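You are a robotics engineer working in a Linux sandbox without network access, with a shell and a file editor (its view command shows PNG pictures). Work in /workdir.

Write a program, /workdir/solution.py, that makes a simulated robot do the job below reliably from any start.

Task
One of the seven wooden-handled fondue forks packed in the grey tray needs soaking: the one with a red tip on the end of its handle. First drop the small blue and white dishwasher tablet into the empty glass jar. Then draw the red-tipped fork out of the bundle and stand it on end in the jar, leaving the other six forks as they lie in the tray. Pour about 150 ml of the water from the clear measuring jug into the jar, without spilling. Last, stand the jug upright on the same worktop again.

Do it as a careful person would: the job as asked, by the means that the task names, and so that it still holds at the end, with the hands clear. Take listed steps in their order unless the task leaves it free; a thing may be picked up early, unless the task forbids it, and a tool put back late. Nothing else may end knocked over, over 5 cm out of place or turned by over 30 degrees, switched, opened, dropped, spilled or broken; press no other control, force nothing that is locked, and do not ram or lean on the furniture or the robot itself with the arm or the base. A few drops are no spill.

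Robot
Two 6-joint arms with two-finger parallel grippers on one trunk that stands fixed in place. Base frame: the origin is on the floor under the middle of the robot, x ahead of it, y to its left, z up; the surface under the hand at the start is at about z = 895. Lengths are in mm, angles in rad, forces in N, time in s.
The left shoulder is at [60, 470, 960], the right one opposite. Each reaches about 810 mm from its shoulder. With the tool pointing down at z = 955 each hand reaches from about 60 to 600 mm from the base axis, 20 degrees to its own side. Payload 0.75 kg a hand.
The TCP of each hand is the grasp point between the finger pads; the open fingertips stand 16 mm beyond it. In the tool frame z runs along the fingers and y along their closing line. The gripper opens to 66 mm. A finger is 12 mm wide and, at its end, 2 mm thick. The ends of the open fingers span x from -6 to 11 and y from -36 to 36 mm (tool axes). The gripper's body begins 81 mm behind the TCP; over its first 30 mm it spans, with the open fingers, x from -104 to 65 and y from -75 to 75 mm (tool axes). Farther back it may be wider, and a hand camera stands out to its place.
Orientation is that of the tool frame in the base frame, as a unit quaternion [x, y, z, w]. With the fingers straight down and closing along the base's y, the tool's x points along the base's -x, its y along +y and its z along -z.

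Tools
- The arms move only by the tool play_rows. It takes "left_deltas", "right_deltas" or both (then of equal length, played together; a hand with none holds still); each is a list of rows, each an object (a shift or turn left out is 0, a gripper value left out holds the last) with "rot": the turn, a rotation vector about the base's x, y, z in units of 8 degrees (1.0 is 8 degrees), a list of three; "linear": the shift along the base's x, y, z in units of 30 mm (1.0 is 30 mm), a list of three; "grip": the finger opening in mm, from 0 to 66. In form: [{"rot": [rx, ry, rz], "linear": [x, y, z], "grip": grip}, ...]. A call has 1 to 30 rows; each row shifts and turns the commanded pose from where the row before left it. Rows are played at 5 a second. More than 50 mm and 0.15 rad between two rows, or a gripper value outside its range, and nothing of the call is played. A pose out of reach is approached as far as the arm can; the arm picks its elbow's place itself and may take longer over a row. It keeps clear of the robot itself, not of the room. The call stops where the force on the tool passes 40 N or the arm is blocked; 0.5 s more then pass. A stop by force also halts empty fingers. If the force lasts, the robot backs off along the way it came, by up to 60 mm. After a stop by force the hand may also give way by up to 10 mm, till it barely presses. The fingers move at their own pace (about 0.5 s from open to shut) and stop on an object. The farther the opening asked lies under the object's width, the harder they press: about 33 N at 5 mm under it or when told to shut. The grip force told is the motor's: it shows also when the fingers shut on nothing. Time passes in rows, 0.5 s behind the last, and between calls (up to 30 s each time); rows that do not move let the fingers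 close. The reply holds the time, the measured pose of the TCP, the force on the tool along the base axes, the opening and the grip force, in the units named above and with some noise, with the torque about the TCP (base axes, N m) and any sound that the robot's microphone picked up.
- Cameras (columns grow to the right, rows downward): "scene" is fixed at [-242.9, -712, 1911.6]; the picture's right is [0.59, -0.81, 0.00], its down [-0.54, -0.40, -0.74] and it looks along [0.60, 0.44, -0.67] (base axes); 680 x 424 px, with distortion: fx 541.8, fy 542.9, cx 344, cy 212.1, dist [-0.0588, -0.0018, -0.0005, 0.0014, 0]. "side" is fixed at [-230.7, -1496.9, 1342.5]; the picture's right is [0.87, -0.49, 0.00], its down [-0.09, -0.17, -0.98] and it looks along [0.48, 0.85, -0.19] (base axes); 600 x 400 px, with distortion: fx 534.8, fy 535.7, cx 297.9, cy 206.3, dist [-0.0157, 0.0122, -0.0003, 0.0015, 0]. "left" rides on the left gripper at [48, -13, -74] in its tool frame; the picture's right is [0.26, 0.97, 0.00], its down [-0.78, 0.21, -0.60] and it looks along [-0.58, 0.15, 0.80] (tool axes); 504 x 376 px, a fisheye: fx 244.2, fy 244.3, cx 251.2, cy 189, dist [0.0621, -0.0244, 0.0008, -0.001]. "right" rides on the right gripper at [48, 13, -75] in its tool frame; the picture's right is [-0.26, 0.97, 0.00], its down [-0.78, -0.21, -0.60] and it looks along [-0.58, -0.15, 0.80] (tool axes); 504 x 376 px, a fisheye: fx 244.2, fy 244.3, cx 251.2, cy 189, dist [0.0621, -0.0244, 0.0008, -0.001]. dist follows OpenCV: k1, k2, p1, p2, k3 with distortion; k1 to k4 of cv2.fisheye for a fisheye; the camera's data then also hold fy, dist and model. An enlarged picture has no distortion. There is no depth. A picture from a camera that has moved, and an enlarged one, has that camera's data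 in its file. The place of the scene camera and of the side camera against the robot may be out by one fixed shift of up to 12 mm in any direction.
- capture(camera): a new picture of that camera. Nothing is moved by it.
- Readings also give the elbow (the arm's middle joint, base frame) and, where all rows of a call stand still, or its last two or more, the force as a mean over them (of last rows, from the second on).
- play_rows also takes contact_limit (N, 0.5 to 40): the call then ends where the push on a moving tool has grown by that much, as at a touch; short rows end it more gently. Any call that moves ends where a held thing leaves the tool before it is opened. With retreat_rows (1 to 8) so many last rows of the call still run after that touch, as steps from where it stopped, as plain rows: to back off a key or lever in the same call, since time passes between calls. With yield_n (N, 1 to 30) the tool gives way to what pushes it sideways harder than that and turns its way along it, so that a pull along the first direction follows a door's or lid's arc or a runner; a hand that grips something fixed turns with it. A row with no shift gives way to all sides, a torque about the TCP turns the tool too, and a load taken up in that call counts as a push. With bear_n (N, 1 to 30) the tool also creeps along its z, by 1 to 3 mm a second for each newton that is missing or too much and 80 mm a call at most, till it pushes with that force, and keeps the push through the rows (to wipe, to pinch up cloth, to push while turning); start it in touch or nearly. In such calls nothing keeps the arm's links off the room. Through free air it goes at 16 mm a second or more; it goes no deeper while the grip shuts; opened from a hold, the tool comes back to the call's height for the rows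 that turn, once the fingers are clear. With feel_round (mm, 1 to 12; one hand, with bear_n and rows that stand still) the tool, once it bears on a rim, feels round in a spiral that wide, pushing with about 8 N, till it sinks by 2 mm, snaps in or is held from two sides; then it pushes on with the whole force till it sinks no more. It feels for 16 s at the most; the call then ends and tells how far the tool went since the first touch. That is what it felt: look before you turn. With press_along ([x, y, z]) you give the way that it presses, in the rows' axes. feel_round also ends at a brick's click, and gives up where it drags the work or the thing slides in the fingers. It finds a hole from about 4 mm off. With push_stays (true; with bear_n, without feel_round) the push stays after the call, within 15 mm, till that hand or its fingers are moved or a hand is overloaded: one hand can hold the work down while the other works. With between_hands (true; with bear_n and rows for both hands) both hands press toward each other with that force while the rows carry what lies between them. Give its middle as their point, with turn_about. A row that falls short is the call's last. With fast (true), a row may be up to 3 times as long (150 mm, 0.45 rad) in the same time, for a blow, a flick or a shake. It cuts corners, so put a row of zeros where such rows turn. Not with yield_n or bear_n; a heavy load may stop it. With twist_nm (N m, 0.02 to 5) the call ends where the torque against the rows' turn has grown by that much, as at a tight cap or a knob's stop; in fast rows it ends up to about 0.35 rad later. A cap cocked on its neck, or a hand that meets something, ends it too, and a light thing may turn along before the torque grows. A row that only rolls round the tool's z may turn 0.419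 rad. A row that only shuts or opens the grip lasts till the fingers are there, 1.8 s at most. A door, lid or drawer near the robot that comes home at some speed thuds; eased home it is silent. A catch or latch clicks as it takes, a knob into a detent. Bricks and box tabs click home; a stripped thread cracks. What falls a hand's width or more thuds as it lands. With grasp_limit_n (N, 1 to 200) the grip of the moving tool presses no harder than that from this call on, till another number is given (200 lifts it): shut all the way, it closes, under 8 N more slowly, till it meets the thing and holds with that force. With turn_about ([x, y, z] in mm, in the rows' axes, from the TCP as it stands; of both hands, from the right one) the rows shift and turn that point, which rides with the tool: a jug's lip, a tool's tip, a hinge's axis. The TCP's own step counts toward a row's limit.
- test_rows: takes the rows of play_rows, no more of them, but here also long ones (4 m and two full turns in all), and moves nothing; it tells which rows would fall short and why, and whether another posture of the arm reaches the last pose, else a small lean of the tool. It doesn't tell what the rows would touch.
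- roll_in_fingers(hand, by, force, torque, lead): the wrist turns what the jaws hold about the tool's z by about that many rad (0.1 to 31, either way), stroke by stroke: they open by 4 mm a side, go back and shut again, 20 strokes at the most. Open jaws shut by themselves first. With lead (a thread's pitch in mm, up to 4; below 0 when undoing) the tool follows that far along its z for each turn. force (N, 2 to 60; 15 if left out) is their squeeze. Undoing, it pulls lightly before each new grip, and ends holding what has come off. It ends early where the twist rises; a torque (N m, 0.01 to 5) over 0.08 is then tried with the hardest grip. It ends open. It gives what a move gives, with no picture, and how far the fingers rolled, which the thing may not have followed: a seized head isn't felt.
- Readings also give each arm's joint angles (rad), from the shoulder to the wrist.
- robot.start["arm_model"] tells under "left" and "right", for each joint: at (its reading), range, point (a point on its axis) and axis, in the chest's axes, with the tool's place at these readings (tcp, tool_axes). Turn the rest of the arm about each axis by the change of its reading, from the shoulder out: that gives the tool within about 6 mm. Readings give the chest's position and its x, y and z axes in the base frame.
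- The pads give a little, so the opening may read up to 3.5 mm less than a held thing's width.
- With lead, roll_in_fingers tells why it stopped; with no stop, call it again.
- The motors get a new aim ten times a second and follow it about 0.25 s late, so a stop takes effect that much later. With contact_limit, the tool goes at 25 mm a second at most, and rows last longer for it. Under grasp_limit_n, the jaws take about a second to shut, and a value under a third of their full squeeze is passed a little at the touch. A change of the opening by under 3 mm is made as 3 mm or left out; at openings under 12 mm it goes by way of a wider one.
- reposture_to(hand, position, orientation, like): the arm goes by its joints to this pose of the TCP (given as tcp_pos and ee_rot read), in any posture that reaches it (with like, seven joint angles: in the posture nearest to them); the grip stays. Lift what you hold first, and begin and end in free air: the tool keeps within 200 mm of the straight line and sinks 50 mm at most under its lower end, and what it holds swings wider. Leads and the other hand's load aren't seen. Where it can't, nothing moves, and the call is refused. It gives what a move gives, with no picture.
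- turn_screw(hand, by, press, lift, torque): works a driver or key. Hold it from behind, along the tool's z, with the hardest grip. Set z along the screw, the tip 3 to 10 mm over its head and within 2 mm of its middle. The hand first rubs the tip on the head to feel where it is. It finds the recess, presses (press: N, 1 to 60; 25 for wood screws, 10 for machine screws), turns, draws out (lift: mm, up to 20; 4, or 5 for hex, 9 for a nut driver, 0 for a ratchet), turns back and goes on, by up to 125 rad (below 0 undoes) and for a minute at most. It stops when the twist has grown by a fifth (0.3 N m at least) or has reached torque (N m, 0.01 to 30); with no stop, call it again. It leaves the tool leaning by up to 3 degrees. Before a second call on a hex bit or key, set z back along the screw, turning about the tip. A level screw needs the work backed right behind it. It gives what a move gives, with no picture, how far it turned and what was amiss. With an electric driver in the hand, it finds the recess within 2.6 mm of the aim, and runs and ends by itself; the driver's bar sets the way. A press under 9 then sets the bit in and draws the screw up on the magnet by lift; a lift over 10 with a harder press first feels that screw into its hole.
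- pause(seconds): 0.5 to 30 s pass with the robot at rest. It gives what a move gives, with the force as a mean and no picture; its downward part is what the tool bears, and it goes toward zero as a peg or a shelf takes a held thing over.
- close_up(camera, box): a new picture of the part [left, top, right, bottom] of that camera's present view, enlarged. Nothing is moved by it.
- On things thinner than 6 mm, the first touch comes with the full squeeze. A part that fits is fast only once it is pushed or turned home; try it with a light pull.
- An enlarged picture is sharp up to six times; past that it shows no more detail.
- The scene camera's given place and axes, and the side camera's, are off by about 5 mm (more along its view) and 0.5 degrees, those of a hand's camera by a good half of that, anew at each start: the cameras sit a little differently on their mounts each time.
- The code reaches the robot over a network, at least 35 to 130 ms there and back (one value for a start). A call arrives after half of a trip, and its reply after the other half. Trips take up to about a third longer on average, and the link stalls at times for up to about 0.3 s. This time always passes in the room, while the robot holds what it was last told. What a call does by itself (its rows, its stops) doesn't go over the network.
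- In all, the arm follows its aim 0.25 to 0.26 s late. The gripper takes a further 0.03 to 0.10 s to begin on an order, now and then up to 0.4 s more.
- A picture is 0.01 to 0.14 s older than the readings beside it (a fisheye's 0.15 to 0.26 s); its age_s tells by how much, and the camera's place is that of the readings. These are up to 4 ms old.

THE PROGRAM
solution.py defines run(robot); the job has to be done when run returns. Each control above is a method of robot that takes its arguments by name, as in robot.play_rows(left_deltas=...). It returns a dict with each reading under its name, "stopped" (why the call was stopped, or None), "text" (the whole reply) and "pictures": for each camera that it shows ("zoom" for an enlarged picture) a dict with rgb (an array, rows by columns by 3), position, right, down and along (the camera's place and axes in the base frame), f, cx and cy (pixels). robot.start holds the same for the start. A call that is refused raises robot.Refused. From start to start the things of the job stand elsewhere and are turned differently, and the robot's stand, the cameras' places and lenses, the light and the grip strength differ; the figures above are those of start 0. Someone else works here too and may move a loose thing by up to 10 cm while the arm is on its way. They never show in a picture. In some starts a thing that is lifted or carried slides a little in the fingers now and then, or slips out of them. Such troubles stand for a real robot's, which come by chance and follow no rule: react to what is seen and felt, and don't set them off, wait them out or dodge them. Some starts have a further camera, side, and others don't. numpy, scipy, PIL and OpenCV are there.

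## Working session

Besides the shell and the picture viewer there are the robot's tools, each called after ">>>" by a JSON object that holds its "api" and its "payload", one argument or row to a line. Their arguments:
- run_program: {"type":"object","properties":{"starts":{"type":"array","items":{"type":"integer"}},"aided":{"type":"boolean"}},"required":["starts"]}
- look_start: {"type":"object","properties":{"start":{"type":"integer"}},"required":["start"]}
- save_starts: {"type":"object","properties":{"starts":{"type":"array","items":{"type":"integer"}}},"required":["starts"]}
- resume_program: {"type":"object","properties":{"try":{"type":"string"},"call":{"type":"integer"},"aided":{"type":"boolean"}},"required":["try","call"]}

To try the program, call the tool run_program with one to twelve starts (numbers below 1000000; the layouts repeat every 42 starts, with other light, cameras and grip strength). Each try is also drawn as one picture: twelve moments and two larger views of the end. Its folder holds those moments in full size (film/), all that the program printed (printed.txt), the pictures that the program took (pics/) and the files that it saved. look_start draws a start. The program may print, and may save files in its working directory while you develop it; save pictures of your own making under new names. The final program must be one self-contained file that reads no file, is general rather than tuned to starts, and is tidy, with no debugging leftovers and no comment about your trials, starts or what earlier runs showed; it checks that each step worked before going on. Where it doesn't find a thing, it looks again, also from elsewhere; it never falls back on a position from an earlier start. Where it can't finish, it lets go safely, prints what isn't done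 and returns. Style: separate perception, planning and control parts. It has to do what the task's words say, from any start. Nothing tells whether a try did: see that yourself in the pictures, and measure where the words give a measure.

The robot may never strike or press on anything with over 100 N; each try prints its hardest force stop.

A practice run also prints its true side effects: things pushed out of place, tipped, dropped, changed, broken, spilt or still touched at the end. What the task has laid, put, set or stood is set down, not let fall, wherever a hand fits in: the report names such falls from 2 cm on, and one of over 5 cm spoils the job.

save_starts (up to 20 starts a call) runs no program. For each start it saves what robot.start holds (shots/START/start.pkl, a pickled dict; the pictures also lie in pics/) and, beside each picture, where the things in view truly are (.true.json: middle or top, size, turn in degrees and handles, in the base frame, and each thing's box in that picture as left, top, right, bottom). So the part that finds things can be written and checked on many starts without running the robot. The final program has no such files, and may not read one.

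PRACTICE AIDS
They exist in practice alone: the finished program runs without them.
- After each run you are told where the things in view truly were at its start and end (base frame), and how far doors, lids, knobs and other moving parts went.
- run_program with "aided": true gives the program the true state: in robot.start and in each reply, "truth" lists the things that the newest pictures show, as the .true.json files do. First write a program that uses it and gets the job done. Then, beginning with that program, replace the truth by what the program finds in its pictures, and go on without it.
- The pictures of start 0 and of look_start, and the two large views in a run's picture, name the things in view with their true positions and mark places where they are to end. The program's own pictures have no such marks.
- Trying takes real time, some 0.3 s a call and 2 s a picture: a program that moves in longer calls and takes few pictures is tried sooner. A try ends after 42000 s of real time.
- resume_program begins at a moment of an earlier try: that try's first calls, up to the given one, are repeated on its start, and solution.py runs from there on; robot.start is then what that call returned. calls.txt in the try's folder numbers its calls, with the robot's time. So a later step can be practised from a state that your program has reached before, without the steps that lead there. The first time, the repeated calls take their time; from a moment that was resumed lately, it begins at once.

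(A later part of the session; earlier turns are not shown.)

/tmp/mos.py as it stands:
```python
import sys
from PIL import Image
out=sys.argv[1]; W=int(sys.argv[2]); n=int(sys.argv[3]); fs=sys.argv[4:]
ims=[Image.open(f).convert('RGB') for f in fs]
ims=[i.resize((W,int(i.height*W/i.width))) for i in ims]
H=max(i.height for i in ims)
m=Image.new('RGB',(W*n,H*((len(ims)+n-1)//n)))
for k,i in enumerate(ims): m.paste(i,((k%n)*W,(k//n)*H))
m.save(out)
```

```bash
cd /workdir; cat parts/g_plans.py
```

```text
# ======================================================================================
# Planning: which hand takes each thing, how, and how it brings it to the jar
# ======================================================================================

PAD = np.array([3.5, 0.0, 9.0])  # the middle of the fingertips' pads, in the tool frame
FORK_HOLD = 45.0  # from the red tip
FORK_OPENING, HANDLE_OPENING, RIM_OPENING = 16.0, 30.0, 30.0
JUG_LIP = np.array([48.0, 0.0, JUG_HEIGHT])
CARRY_HEIGHT = 85.0
# Bearing and pitch of the fingers on the jug's handle, in degrees; the more from the side, the less it can swivel in them
POURING_HOLDS = [(80, 20), (80, 30), (80, 40), (90, 20), (90, 30), (90, 40), (100, 20), (100, 30)]
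CARRYING_HOLDS = POURING_HOLDS + [(75, 26), (75, 35), (68, 28), (68, 40)]
# The jug's tilt in degrees, and how far its lip is then short of the jar's middle and over the jar's rim
POURING_ARC = np.array([(0, 75, 95), (20, 55, 85), (40, 28, 58), (52, 14, 36), (62, 10, 27), (82, 10, 17), (100, 10, 17)], float)


class Scene:
    """Where the things of the job are thought to be; a thing in a hand or in the jar is None."""

    def __init__(self, arms, front, covered, tablet, fork, jar, jug):
        self.arms, self.tablet, self.fork, self.jar, self.jug = arms, tablet, fork, jar, jug
        self.tablet_in_jar = self.fork_in_jar = None
        self.failures = []  # (arm, grasp) of the attempts at the present step that went wrong
        cells = map_cells(Room.CELL)
        for T, x, radius in ((jar, 0, 65), (jug, 0, 72), (jug, -75, 35), (tablet, 0, 30)):
            if T is not None:
                covered = covered & (np.linalg.norm(cells - apply(T, x * X)[:2], axis=-1) > radius)
        self.room = Room(front, covered & (cells[..., 0] > front))

    def other(self, arm):
        return next(other for other in self.arms if other is not arm)

    def against(self, arm, grasp):
        """The handicap of a hand and a grasp that have failed before."""
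        return sum(0.3 + 0.6 * np.allclose(grasp, failed, atol=0.05) for used, failed in self.failures if used is arm)

    def space(self, arm, opening, held=NO_BALLS, without=(), low=False):
        """The free space of an arm, leaving out the things named in without."""
        vessels, bodies, other = [], [], self.other(arm)
        if "other arm" not in without:
            bodies.append(Figure(other, 66, other.held).whole(other.q))
        if "jar" not in without:
            vessels.append((self.jar, 44, JAR_HEIGHT))
        if "fork" not in without and self.fork_in_jar is not None:
            bodies.append(placed(self.jar @ self.fork_in_jar, FORK_BALLS))
        if "jug" not in without and not (arm.burdened or other.burdened):
            vessels.append((self.jug, 48, JUG_HEIGHT))
            bodies.append(placed(self.jug, JUG_BALLS[-len(HANDLE_BALLS) - 1:]))
        return Space(Figure(arm, opening, held), self.room, vessels, bodies, low)


def merit(space, poses, least=6.0, enough=30.0):
    """For candidates (..., k, 4, 4) of k poses in a row: 0 to 2 for room and ease; minus infinity if impossible."""
    q = space.figure.kinematics.solve(poses)
    easy = ease(space.figure.kinematics, q).min(-1)
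    good = (easy > 0.08) & (np.abs(np.diff(q, axis=-2)).max((-1, -2), initial=0) < 0.9)
    clear = np.full(easy.shape, -1.0)
    clear[good] = space.clearance(q[good].reshape(-1, 6)).reshape(-1, q.shape[-2]).min(-1)
    return np.where(clear > least, easy + np.minimum(clear, enough) / enough, -np.inf)


def best(choices):
    """The choice with the highest merit, which each holds first, without that; None if all are impossible."""
    choices = [choice for choice in choices if np.isfinite(choice[0])]
    return max(choices, key=lambda choice: choice[0])[1:] if choices else None


def pinch(R, point):
    """The tool's pose with its pads on a point."""
    return pose(R, np.asarray(point, float) - R @ PAD)


def backed(T, distance):
    return shifted(T, -distance * T[:3, 2])


def tablet_grasps(tablet):
    """(tool in the tablet's frame, width between the fingers, handicap), for the face that it lies on."""
    up = np.argmax(np.abs(tablet[2, :3]))
    for across in {0, 1, 2} - {up}:
        for yaw in np.arctan2(tablet[1, across], tablet[0, across]) + np.array([-90, 90]) * DEG:
            for lean in np.array([0, 15, -15, 30, -30, 45, 55]) * DEG:
                height = max(7 * np.cos(lean) + 5 * abs(np.sin(lean)) + 2 - TABLET_SIZE[up] / 2, 0)
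                G = pinch(tool_facing(yaw, lean), tablet[:3, 3] + height * Z)
                yield inverse(tablet) @ G, TABLET_SIZE[across], 0.4 * (across == 0) + 0.4 * abs(lean)


def plan_tablet(scene):
    """The arm, its grasp and the tablet's width in it. Only as a last resort do the fingers go in among other things."""
    choices = []
    for arm in scene.arms:
        if plan_drop(scene, arm) is not None:
            for grasp, width, handicap in tablet_grasps(scene.tablet):
                G = scene.tablet @ grasp
                poses = np.array([G, backed(G, 60), shifted(G, 90 * Z)])
                free, among = [merit(scene.space(arm, opening, without=["other arm"], low=True), poses, 2, 15) for opening in (width + 16, None)]
                choices.append((max(free, among - 3) - handicap - scene.against(arm, grasp), arm, grasp, width))
    return best(choices)


def drop_poses(jar, R):
    """Over the jar's mouth, and in it; leaning fingers reach past the middle, so that they stay off the rim."""
    return np.array([pinch(R, apply(jar, (JAR_HEIGHT + up) * Z) + R[:, 2] * [8, 8, 0]) for up in (55, -3)])


def plan_drop(scene, arm):
    """How the tool is turned over the jar."""
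    leans, yaws = grid([0, -180], [50, 180], 15).T * DEG
    turns = [tool_facing(yaw, lean) for yaw, lean in zip(yaws, leans)]
    poses = np.array([drop_poses(scene.jar, R) for R in turns])
    scores = merit(scene.space(arm, None, without=["other arm"]), poses) - 0.6 * leans
    scores -= 0.1 * np.abs(np.nan_to_num(arm.kinematics.solve(poses[:, 0])[:, 5]))
    return turns[np.argmax(scores)] if np.isfinite(scores.max()) else None


def fork_grasp(fork, angle):
    """The tool in the fork's frame, its fingers at an angle to the fork and the red tip in its camera's view."""
    depth = min(apply(fork, FORK_HOLD * Z)[2] - TOP - 1, 10) - 7 * np.sin(angle) - 5 * abs(np.cos(angle))
    return pinch(tool_axes(np.cos(angle) * Z - np.sin(angle) * Y, -X), FORK_HOLD * Z - depth * Y)


def fork_poses(fork, grasp):
    """The tool where it looks at the fork, just over the grasp, and in the grasp."""
    G = fork @ grasp
    return np.array([shifted(G, 65 * Z - 35 * fork[:3, 2]), shifted(G, 24 * Z), G])


def standing_poses(jar, foot, lean, tilt_in):
    """The fork on its way into the jar, till its prongs are on the place foot and it leans by lean (vectors)."""
    poses = []
    for share, height in ((0, JAR_HEIGHT + 22), (0, JAR_HEIGHT - 15), (0.4, 60), (1, foot[2])):
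        R = rotation(np.cross(Z, share * lean + (1 - share) * tilt_in * min(height / 110, 1))) @ np.diag([1, -1, -1])
        poses.append(pose(R, jar[:3, 3] + [*share * foot[:2], height] - FORK_LENGTH * R[:, 2]))
    return np.array(poses)


def plan_standing(scene, arm, grasp, holds):
    """The merit and the tool's poses that stand the fork, held with grasp, on one of the footholds in the jar."""
    toward_arm = unit((arm.kinematics.shoulder - scene.jar[:3, 3]) * [1, 1, 0])
    poses, handicaps = [], []
    for handicap, foot in holds:
        lean = -unit([*foot[:2], 0]) * np.arctan2(np.hypot(*foot[:2]) + JAR_MOUTH - 9, JAR_HEIGHT - foot[2])
        for tilt in np.array([0, 12, 24]) * DEG:
            forks = standing_poses(scene.jar, foot, lean, tilt * toward_arm)
            for roll in np.arange(0, 360, 15) * DEG:
                tools = forks @ pose(rotation(roll * Z)) @ grasp
                poses.append([*tools, backed(tools[-1], 45)])
                handicaps.append(handicap + tilt)
    scores = merit(scene.space(arm, FORK_OPENING, without=["other arm", "fork"]), np.array(poses)) - handicaps
    return scores.max(), poses[np.argmax(scores)]


def plan_fork(scene, holds):
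    """The arm and its grasp."""
    choices = []
    for arm in scene.arms:
        for angle, handicap in ((45, 3.0), (55, 1.5), (65, 0.3), (75, 0.0), (85, 0.0), (95, 0.1)):  # steep fingers fit best
            grasp = fork_grasp(scene.fork, angle * DEG)
            poses = fork_poses(scene.fork, grasp)
            score = min(merit(scene.space(arm, None, without=["other arm"], low=True), poses, 0, 15),
                        merit(scene.space(arm, FORK_OPENING, without=["other arm"]), shifted(poses[-1], CARRY_HEIGHT * Z)[None]))
            if np.isfinite(score):
                score += plan_standing(scene, arm, grasp, holds)[0]
                choices.append((score - handicap - scene.against(arm, grasp), arm, grasp))
    return best(choices)


def handle_grasp(bearing, pitch):
    """The tool in the jug's frame, with the straight part of the handle well between the fingers."""
    R = tool_facing(bearing, np.pi / 2 - pitch)
    return shifted(pinch(R, [-87, 0, 78]), 16 * R[:, 2])


def handle_grasps(angles):
    return np.array([handle_grasp(side * bearing, pitch) for side in (-1, 1) for bearing, pitch in np.array(angles) * DEG])


def withdrawn(T, distance):
    """The tool on its way out of a grasp of the jug; flat fingers first leave the handle's loop on a level."""
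    along, T = T[..., :3, 2], T.copy()
    first = np.where(along[..., 2:] > -0.72, unit(along * [1, 1, 0]), along)
    T[..., :3, 3] -= min(distance, 30) * first + max(distance - 30, 0) * along
    return T


def rim_grasps():
    """The tool in the jug's frame, one finger inside the wall and one outside, clear of spout and handle."""
    grasps = []
    for place in np.array([40, 65, 90, 115, 140, -40, -65, -90, -115, -140]) * DEG:
        for side in (-1, 1):
            for lean in np.array([20, 40]) * DEG:
                R = tool_facing(place + side * np.pi / 2, lean)
                grasps.append(shifted(pinch(R, 46 * heading(place) + (JUG_HEIGHT - 10) * Z), 14 * R[:, 2]))
    return np.array(grasps)


def by_handle(grasp):
    return grasp[0, 3] < -60


def firmness(grasp):
    """The handle from the side is the best hold, and on the rim steep fingers are."""
    return 0.3 - 4 * max(grasp[0, 2] - 0.17, 0) if by_handle(grasp) else -2 * (1 + grasp[2, 2])


def sagged(grasp):
    """A grasp of the jug once its weight has turned it in the pads."""
    return turned(grasp, -5 * DEG * unit(np.cross(grasp[:3, 3], Z)), grasp[:3, 3])


def pouring_pose(jar, direction, tilt):
    """The jug with its lip over the jar, its spout pointing in a direction, at a tilt."""
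    short, over = [np.interp(tilt / DEG, POURING_ARC[:, 0], POURING_ARC[:, k]) for k in (1, 2)]
    R = rotation(direction * Z) @ rotation(tilt * Y)
    return pose(R, jar[:3, 3] + (JAR_HEIGHT + over) * Z - short * heading(direction) - R @ JUG_LIP)


POUR_DIRECTIONS = np.arange(0, 360, 15) * DEG


def pouring_merits(scene, arm, grasp):
    """The merit of pouring in each of the directions with the jug held in a grasp."""
    tilts = np.array([0, 20, 40, 55, 70, 80, 90]) * DEG
    poses = np.array([[pouring_pose(scene.jar, direction, tilt) for tilt in tilts] for direction in POUR_DIRECTIONS]) @ grasp
    held = placed(inverse(grasp), JUG_BALLS)
    return np.minimum(merit(scene.space(arm, 10, held, without=["other arm", "jug", "jar"]), poses, 10),
                      merit(scene.space(arm, 10, without=["other arm", "jug"]), poses, 15))


def taking_merits(scene, arm, jugs, grasps, opening, least=4.0):
    """The merit of each grasp of the jug at each of some poses, from the approach to the lift."""
    G = jugs[:, None] @ grasps
    poses = np.stack([withdrawn(G, 65), withdrawn(G, 30), G, pose(p=CARRY_HEIGHT * Z) @ G], 2)
    return merit(scene.space(arm, opening, without=["other arm", "jug"], low=True), poses, least, 20)


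def free_places(scene, near, within):
    """Places on the bare worktop, well off its edge, where the jug can stand and be turned."""
    places = near + grid([-within] * 2, [within + 1] * 2, 30)
    tall = scene.room.distance(on_top(places, 70))
    return places[(scene.room.bare_around(places) > 60) & (tall > 85) & (places[:, 0] > scene.room.front + 90)
                  & (np.linalg.norm(places - scene.jar[:2, 3], axis=1) > 135)]


def carrying_route(scene, arm, grasp, start, goal):
    """Joint angles that carry the jug from one pose to an upright one, righting it on the way; or None."""
    space = scene.space(arm, 10, placed(inverse(grasp), JUG_BALLS), without=["jug"])
    space.heavy = True
    lean = Rotation.from_matrix(rotation(-yaw_of(start) * Z) @ start[:3, :3]).as_rotvec()
    axis, tilt = unit(lean + 1e-9), min(np.linalg.norm(lean), 15 * DEG)

    def joints(states):
        T = np.tile(np.eye(4), (len(states), 1, 1))
        T[:, :3, :3] = Kinematics.about(2, states[:, 3]) @ Rotation.from_rotvec(states[:, 4:] * axis).as_matrix()
        T[:, :3, 3] = states[:, :3]
        return arm.kinematics.solve(T @ grasp)

    turn = wrap(yaw_of(goal) - yaw_of(start))
    for way in (turn, turn - 2 * np.pi * np.sign(turn)):
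        a, b = np.r_[start[:3, 3], yaw_of(start), tilt], np.r_[goal[:3, 3], yaw_of(start) + way, 0]
        low, high = np.minimum(a, b) - [220, 120, 0, 0.8, 0], np.maximum(a, b) + [60, 120, 150, 0.8, 0]
        path = space.route(a, b, low, high, np.array([1, 1, 1, 130, 200]), joints)
        if path is not None:
            return path
    return None


def find_pourers(scene):
    """(merit for each direction, arm, grasp) of all handle grasps with which the jar can be filled, the best first."""
    pourers = [(pouring_merits(scene, arm, grasp) - 0.5 * abs(grasp[0, 2]), arm, grasp)
               for arm in scene.arms for grasp in handle_grasps(POURING_HOLDS)]
    return sorted((pourer for pourer in pourers if pourer[0].max() > 0.4), key=lambda pourer: -pourer[0].max())


Pour = namedtuple("Pour", "worth arm grasp jug direction")
Restaging = namedtuple("Restaging", "arm grasp opening place")


def joint_worth(taking, pouring):
    """Of two merits that both are needed, the lesser counts twice."""
    return taking + pouring + np.minimum(taking, pouring)


def plan_pour(scene, pourers, least):
    """How to take the jug as it stands and pour with it; None if nothing has the least merit."""
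    pours = []
    for pouring, arm, grasp in pourers:
        taking = taking_merits(scene, arm, scene.jug[None], grasp[None], HANDLE_OPENING)[0, 0]
        if taking > least and pouring.max() > 0.8 * least:
            worth = joint_worth(taking, pouring.max()) - scene.against(arm, grasp)
            pours.append(Pour(worth, arm, grasp, scene.jug, POUR_DIRECTIONS[np.argmax(pouring)]))
    for pour in sorted(pours, key=lambda pour: -pour.worth)[:6]:
        lifted, ready = shifted(scene.jug, CARRY_HEIGHT * Z), pouring_pose(scene.jar, pour.direction, 0)
        if carrying_route(scene, pour.arm, pour.grasp, lifted, ready) is not None:
            return pour
    return None


def plan_restaging(scene, pourers, least):
    """How to set the jug where pouring with it has more than the least worth, or else nearer to the hand that can pour; or None."""
    here = scene.jug[:2, 3]
    jugs = np.array([standing(*place, yaw) for place in free_places(scene, here, 300) for yaw in np.arange(0, 360, 20) * DEG])
    if not (len(jugs) and pourers):
        return None
    top = [pourer for arm in scene.arms for pourer in [pourer for pourer in pourers if pourer[1] is arm][:8]]
    worth = np.max([joint_worth(taking_merits(scene, arm, jugs, grasp[None], HANDLE_OPENING)[:, 0], pouring.max())
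                    for pouring, arm, grasp in top], 0)
    nearer = -np.linalg.norm(jugs[:, :2, 3] - pourers[0][1].kinematics.shoulder[:2], axis=1) / 100
    shift = np.linalg.norm(jugs[:, :2, 3] - here, axis=1)
    turn = np.abs(wrap(np.arctan2(jugs[:, 1, 0], jugs[:, 0, 0]) - yaw_of(scene.jug)))
    useful = (worth >= least) & ((shift > 20) | (turn > 15 * DEG))
    jugs, worth = jugs[useful], np.where(np.isfinite(worth), worth - shift / 600 - 0.1 * turn, nearer)[useful]
    choices = []
    for arm in scene.arms:
        for grasps, opening in ((handle_grasps(CARRYING_HOLDS), HANDLE_OPENING), (rim_grasps(), RIM_OPENING)):
            taking = taking_merits(scene, arm, scene.jug[None], grasps, opening)[0]
            for k in np.argsort(-taking)[:min(np.isfinite(taking).sum(), 10)]:
                scores = np.minimum(taking_merits(scene, arm, jugs, grasps[k][None], opening)[:, 0], taking[k])
                scores += worth + firmness(grasps[k]) - scene.against(arm, grasps[k])
                choices += [(scores[j], Restaging(arm, grasps[k], opening, jugs[j])) for j in np.argsort(-scores)[:2] if np.isfinite(scores[j])]
    for _, plan in sorted(choices, key=lambda choice: -choice[0])[:10]:
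        if carrying_route(scene, plan.arm, plan.grasp, *[shifted(T, CARRY_HEIGHT * Z) for T in (scene.jug, plan.place)]) is not None:
            return plan
    return None


def plan_jug(scene, restagings=0):
    """How the jug is set elsewhere, if that is called for, and how it then pours; either may be None."""
    pourers = find_pourers(scene)
    pour = plan_pour(scene, pourers, 1 / (1 + restagings))
    if pour:
        return None, pour
    pour = plan_pour(scene, pourers, 0.0)
    restaging = plan_restaging(scene, pourers, pour.worth + 0.6 if pour else -np.inf)
    if not restaging:
        return None, pour
    later = copy.copy(scene)
    later.jug = restaging.place
    return restaging, plan_pour(later, pourers, 0.0)


def plan_setting_down(scene, arm, grasp, opening, place, exactly):
    """The pose at which the held jug is set down: near a place, or exactly on it if that is wished and will do; or None."""
    spots = [T[:2, 3] for T in (place, scene.jug) if scene.room.bare_around(T[None, :2, 3])[0] > 40 and apart(T, scene.jar) > 110]
    spots += list(free_places(scene, place[:2, 3], 420))
    jugs = np.array([standing(*xy, yaw_of(place) + turn) for xy in spots for turn in np.arange(0, 360, 20) * DEG]).reshape(-1, 4, 4)
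    changes = np.array([apart(jug, place) / 80 + 0.15 * abs(wrap(yaw_of(jug) - yaw_of(place))) for jug in jugs])
    changes += 2 * (jugs[:, 0, 3] > scene.room.front + 375)  # not in among the things at the back
    scores = 2 * taking_merits(scene, arm, jugs, grasp[None], opening, 0)[:, 0] - changes + 5 * exactly * (changes < 1e-6)
    for k in np.argsort(-scores)[:min(np.isfinite(scores).sum(), 20)]:
        if carrying_route(scene, arm, grasp, arm.pose @ inverse(grasp), shifted(jugs[k], CARRY_HEIGHT * Z)) is not None:
            return jugs[k]
    return None


def pouring_prospect(scene, direction):
    """How well the water can be poured once the fork stands in the jar and leans in a direction."""
    later = copy.copy(scene)
    later.fork_in_jar = leaning_fork(direction, 24 * DEG)
    restaging, pour = plan_jug(later)
    detour = 0.9 - firmness(restaging.grasp) if restaging else 0
    if pour:
        return pour.worth - detour - 0.3 * wrap(direction - pour.direction) ** 2
    return max((pourer[0].max() for pourer in find_pourers(later)), default=-3) * 2 - (2 + detour if restaging else 7)


def footholds(scene):
    """(handicap, place on the jar's floor) for the fork's prongs: off the tablet, and so that it leans out of the jug's way."""
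    tablet, holds = scene.tablet_in_jar, []
    for direction in np.arange(0, 360, 30) * DEG:
        prospect, choices = pouring_prospect(scene, direction), []
        for radius in (12, 18, 24, 30):
            foot = (JAR_FLOOR + 3) * Z - radius * heading(direction)
            gap = 6 if radius > 20 else 0
            if tablet is not None:
                gap = min(np.linalg.norm((foot - tablet)[:2]) - TABLET_SIZE[0] / 2 - 6, 6)
            choices.append((radius / 60 + 0.1 * (6 - max(gap, -2)) - prospect, foot + (gap < 2) * TABLET_SIZE[2] * Z))
        holds.append(min(choices, key=lambda hold: hold[0]))
    return holds
```

```bash
cd /workdir; P=runs/047_start1090/pics; python3 /tmp/mos.py /tmp/m.png 620 3 $P/223_zoom.png $P/224_zoom.png $P/231_zoom.png $P/241_right.png $P/242_zoom.png $P/243_zoom.png; cat parts/f_space.py
```

```text
# ======================================================================================
# Planning: the free space, and ways through it
# ======================================================================================

LOW = 45.0  # nothing that lies on the front of the worktop stands higher
FINGER_BALLS = np.array([(3.5, 1, 11, 5.5), (4.5, 2.5, 1, 7.5), (5, 4, -11, 10), (6, 5.5, -26, 14), (8, 7, -44, 19)])
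HAND_BALLS = np.array([(0, -58, -84, 23), (0, -20, -84, 26), (0, 20, -84, 26), (0, 58, -84, 23),
                       (-84, 0, -114, 30), (-45, 0, -125, 18), (0, 0, -118, 32), (0, 0, -162, 38)], float)


def balls(points, radius):
    points = np.asarray(points, float)
    return np.concatenate([points, np.broadcast_to(radius, points.shape[:-1])[..., None]], -1)


def placed(T, body):
    """A body at a pose, or at each of many poses."""
    return balls(np.einsum("...ij,nj->...ni", T[..., :3, :3], body[:, :3]) + T[..., None, :3, 3], body[:, 3])


def gaps(body, other):
    """The least distance between two bodies."""
    a, b = body[..., :3], other[..., :3]
    squares = (a * a).sum(-1)[..., :, None] + (b * b).sum(-1)[..., None, :] - 2 * a @ np.swapaxes(b, -1, -2)
    return (np.sqrt(np.maximum(squares, 0)) - body[..., :, None, 3] - other[..., None, :, 3]).min((-1, -2), initial=np.inf)


TABLET_BALLS = balls([(-7, 0, 0), (7, 0, 0)], 16)
FORK_BALLS = balls(np.outer(np.linspace(4, FORK_LENGTH - 4, 18), Z), 7)
HANDLE_BALLS = balls(JUG_HANDLE, 9)
JUG_BALLS = np.concatenate([balls(ring(r, z, np.arange(8) * np.pi / 4), 16) for r, z in
                            ((30, 14), (32, 52), (33, 90), (35, 127))] + [HANDLE_BALLS, balls([(51, 0, 135)], 8)])


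class Figure:
    """An arm as balls, with its fingers at some opening (None leaves them out) and with what it holds."""

    def __init__(self, arm, opening, held=NO_BALLS):
        self.kinematics = arm.kinematics
        camera = balls([apply(arm.mount, [0, 0, -8])], 17)
        fingers = [] if opening is None else [(FINGER_BALLS + [0, opening / 2, 0, 0]) * [1, side, 1, 1] for side in (-1, 1)]
        self.hand = np.concatenate([HAND_BALLS, camera, *fingers, held])

    def at(self, q):
        """The links and the hand at joint angles (n, 6)."""
        elbow, wrist, T, _ = self.kinematics.chain(q)
        joints = np.stack([np.broadcast_to(self.kinematics.shoulder, elbow.shape), elbow, wrist], -2)
        shares = np.array([(1, 0, 0), (0.7, 0.3, 0), (0.35, 0.65, 0), (0, 1, 0), (0, 0.8, 0.2), (0, 0.6, 0.4),
                           (0, 0.4, 0.6), (0, 0.2, 0.8), (0, 0, 1)])
        return balls(shares @ joints, np.array([75, 50, 50, 50, 38, 36, 40, 36, 38])), placed(T, self.hand)

    def whole(self, q):
        return np.concatenate(self.at(np.atleast_2d(q)), 1).reshape(-1, 4)


def ease(kinematics, q):
    """1 in a comfortable posture, down to 0 at a joint's end, a straight wrist or a stretched elbow."""
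    measures = [(kinematics.slack(q) - 0.04) / 0.25, (q[..., 4] - 0.2) / 0.35, (kinematics.bend(q) - 0.4) / 0.5]
    return np.nan_to_num(np.minimum(np.min(measures, 0), 1), nan=-1.0)


class Room:
    """What stands still: the wall, the cupboards over the worktop, and whatever hides the worktop's back half."""

    CELL, TALL = 10, 260.0
    BACK_HALF, CUPBOARDS, WALL = 310, 230, 600  # from the worktop's front edge
    CUPBOARD_FOOT = 1375.0

    def __init__(self, front, covered):
        self.front, self.covered = front, covered
        back = map_cells(self.CELL)[..., 0] > front + self.BACK_HALF
        self.to_tall = ndimage.distance_transform_edt(~(covered & back)) * self.CELL - self.CELL
        self.to_covered = ndimage.distance_transform_edt(~covered) * self.CELL - self.CELL

    def _lookup(self, layer, points):
        cells = (points[..., :2] - MAP_FROM + 0.5) / self.CELL - 0.5
        return ndimage.map_coordinates(layer, np.moveaxis(cells, -1, 0), order=1, mode="nearest")

    def bare_around(self, points):
        return self._lookup(self.to_covered, np.asarray(points, float))

    def covered_near(self, centre, radius):
        """What lies on the worktop round a place, as balls."""
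        cells = map_cells(self.CELL)[::2, ::2][self.covered[::2, ::2]]
        return balls(on_top(cells[np.linalg.norm(cells - centre[:2], axis=1) < radius], 15), 17)

    def distance(self, points):
        x, z = points[..., 0] - self.front, points[..., 2]
        return np.min([beside_or_over(self._lookup(self.to_tall, points), z - TOP - self.TALL),
                       beside_or_over(self.CUPBOARDS - x, self.CUPBOARD_FOOT - z), self.WALL - x], 0)


def beside_or_over(beside, over):
    """The distance from a block, given how far a point lies beside it and over it."""
    return np.hypot(np.maximum(beside, 0), np.maximum(over, 0)) + np.minimum(np.maximum(beside, over), 0)


def shortest_way(points, passable):
    """The indices of points on the way from the first to the second, trying legs only as they are needed; or None."""
    lengths, passed = np.linalg.norm(points[:, None] - points, axis=-1) + 60, set()
    for _ in range(250):
        before = csgraph.dijkstra(lengths, indices=0, return_predecessors=True)[1]
        if before[1] < 0:
            break
        way = [1]
        while way[0]:
            way.insert(0, before[way[0]])
        for a, b in zip(way, way[1:]):
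            if (a, b) not in passed and not passable(a, b):
                lengths[a, b] = lengths[b, a] = np.inf
                break
            passed.add((a, b))
        else:
            return way
    return None


class Space:
    """Where a figure may go among the room, upright vessels (pose, radius, height) and other bodies."""

    def __init__(self, figure, room, vessels=(), bodies=(), low=False):
        self.figure, self.room, self.vessels, self.low = figure, room, vessels, low
        self.bodies = np.concatenate([NO_BALLS, *bodies])
        self.heavy = False  # under a heavy load, a stretched elbow is shunned like an obstacle: its friction would stop the arm

    def clearance(self, q):
        """How far the figure is from touching anything, at joint angles (n, 6); -1 in a bad posture."""
        if len(q) > 200:
            return np.concatenate([self.clearance(part) for part in np.array_split(q, len(q) // 100)])
        result = np.full(len(q), -1.0)
        good = ease(self.figure.kinematics, q) > 0
        links, hand = self.figure.at(q[good])
        body = np.concatenate([links[:, 2:], hand], 1)
        points, height = body[..., :3], body[..., 2] - TOP
        distances = [self.room.distance(points)]
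        if self.low:
            distances.append(beside_or_over(self.room.bare_around(points), height - LOW))
            distances.append(height + 20)
        else:
            distances.append(height - LOW)
        for T, radius, top in self.vessels:
            distances.append(beside_or_over(np.linalg.norm(points[..., :2] - T[:2, 3], axis=-1) - radius, height - top))
        result[good] = np.min([(np.min(distances, 0) - body[..., 3]).min(1), gaps(body, self.bodies),
                               gaps(hand, links[:, :7]) + 20], 0)
        return np.fmin(result, 150 * (self.figure.kinematics.bend(q) - 0.4)) if self.heavy else result

    def route(self, start, goal, low, high, scale, joints=lambda states: states):
        """A short way between two states by way of others between low and high, as joint angles; or None.

        scale turns a state's numbers into something like mm; joints gives the joint angles of states.
        """
        def leg(a, b):
            return joints(np.linspace(a, b, int(np.abs((b - a) * scale).max() / 12) + 2))

        def passable(a, b, margin):
            """Whether a leg keeps the margin, or draws away from things where it has an end nearer to them."""
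            q = leg(a, b)
            room, ahead = self.clearance(q), np.linspace(0, 0.1 * np.linalg.norm((b - a) * scale), len(q))
            least = np.minimum(np.minimum(room[0] + ahead, room[-1] + ahead[::-1]) - 2, margin)
            return np.all(room >= least) and np.abs(np.diff(q, axis=0)).max() < 0.25

        chance = np.random.default_rng(0)
        nearby = np.linspace(start, goal, 200) + chance.normal(size=(200, len(start))) * 110 / scale
        others = np.vstack([np.clip(nearby, low, high), chance.uniform(low, high, (500, len(start)))])
        room = self.clearance(joints(others))
        for margin in (35, 22, 12):
            states = np.vstack([start, goal, others[room > margin + 5][:160]])
            way = shortest_way(states * scale, lambda a, b: passable(states[a], states[b], margin))
            if way is None:
                continue
            way = states[way]
            for share in (0.6, 0.4, 0.4, 0.2, 0.2, 0.1):  # pull the way tight
                for k in range(1, len(way) - 1):
                    state = way[k] + share * ((way[k - 1] + way[k + 1]) / 2 - way[k])
                    if self.clearance(joints(state[None]))[0] > margin and all(passable(state, way[j], margin) for j in (k - 1, k + 1)):
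                        way[k] = state
            return np.concatenate([leg(a, b) for a, b in zip(way, way[1:])])
        return None

    def joint_route(self, start, goal):
        kinematics = self.figure.kinematics
        low, high = np.minimum(start, goal) - 0.6, np.maximum(start, goal) + 0.6
        low, high = np.maximum(low, kinematics.low), np.minimum(high, kinematics.high)
        return self.route(start, goal, low, high, np.array([450, 450, 350, 170, 200, 110]))
```

View /tmp/m.png

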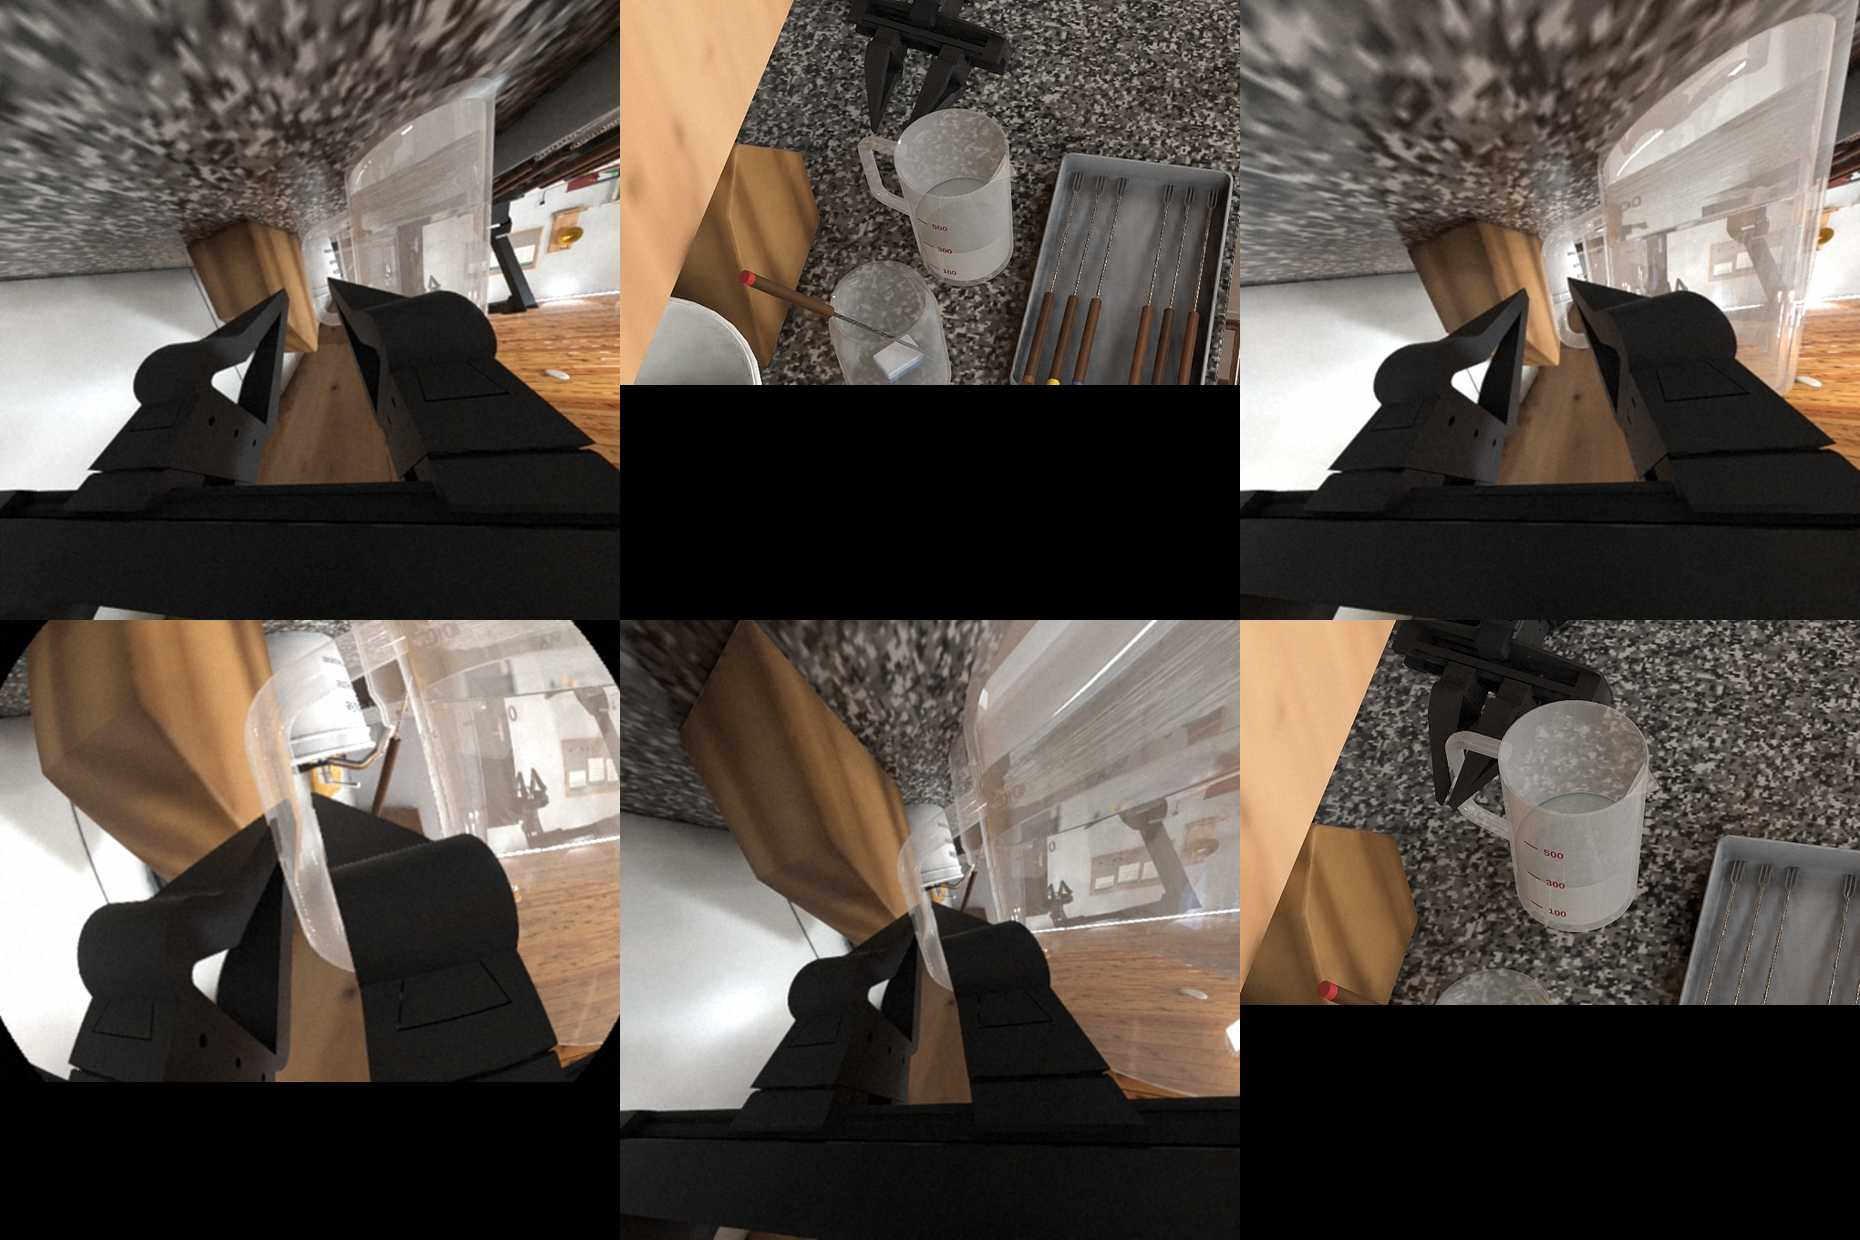

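```bash
cd /workdir; P=runs/048_start1090/pics; python3 /tmp/mos.py /tmp/m.png 900 2 $P/244_zoom.png $P/246_zoom.png $P/248_zoom.png $P/250_zoom.png; cat runs/048_start1090/printed.txt | cut -c1-260; ls runs/048_start1090/film
```

```text
393.2 [382.1, -100.0, 1180.2] 7.2 32.3 [-8.0, -12.2, -10.6] [-0.2, -0.11, 0.0] [ 0.84 -0.18  0.    1.82  0.14  0.28 -0.13] None
395.5 [388.5, -36.2, 1140.8] 7.2 33.0 [-5.7, -15.2, -7.2] [0.03, -0.22, 0.26] [ 1.01  0.02  0.    1.72 -0.93  0.31  1.04] None
397.4 [383.1, 48.0, 1095.2] 7.2 33.9 [-5.6, -18.4, -5.1] [-0.11, -0.08, 0.32] [ 1.18  0.31  0.    1.48 -1.27  0.54  1.51] None
399.6 [375.2, 123.4, 1051.1] 7.2 33.6 [-6.6, -26.6, -6.8] [-0.16, -0.27, 0.29] [ 1.28  0.65  0.    1.07 -1.22  0.78  1.53] None
00_0s.png
01_19s.png
02_46s.png
03_77s.png
04_98s.png
05_120s.png
06_153s.png
07_187s.png
08_244s.png
09_292s.png
10_344s.png
11_400s.png
```

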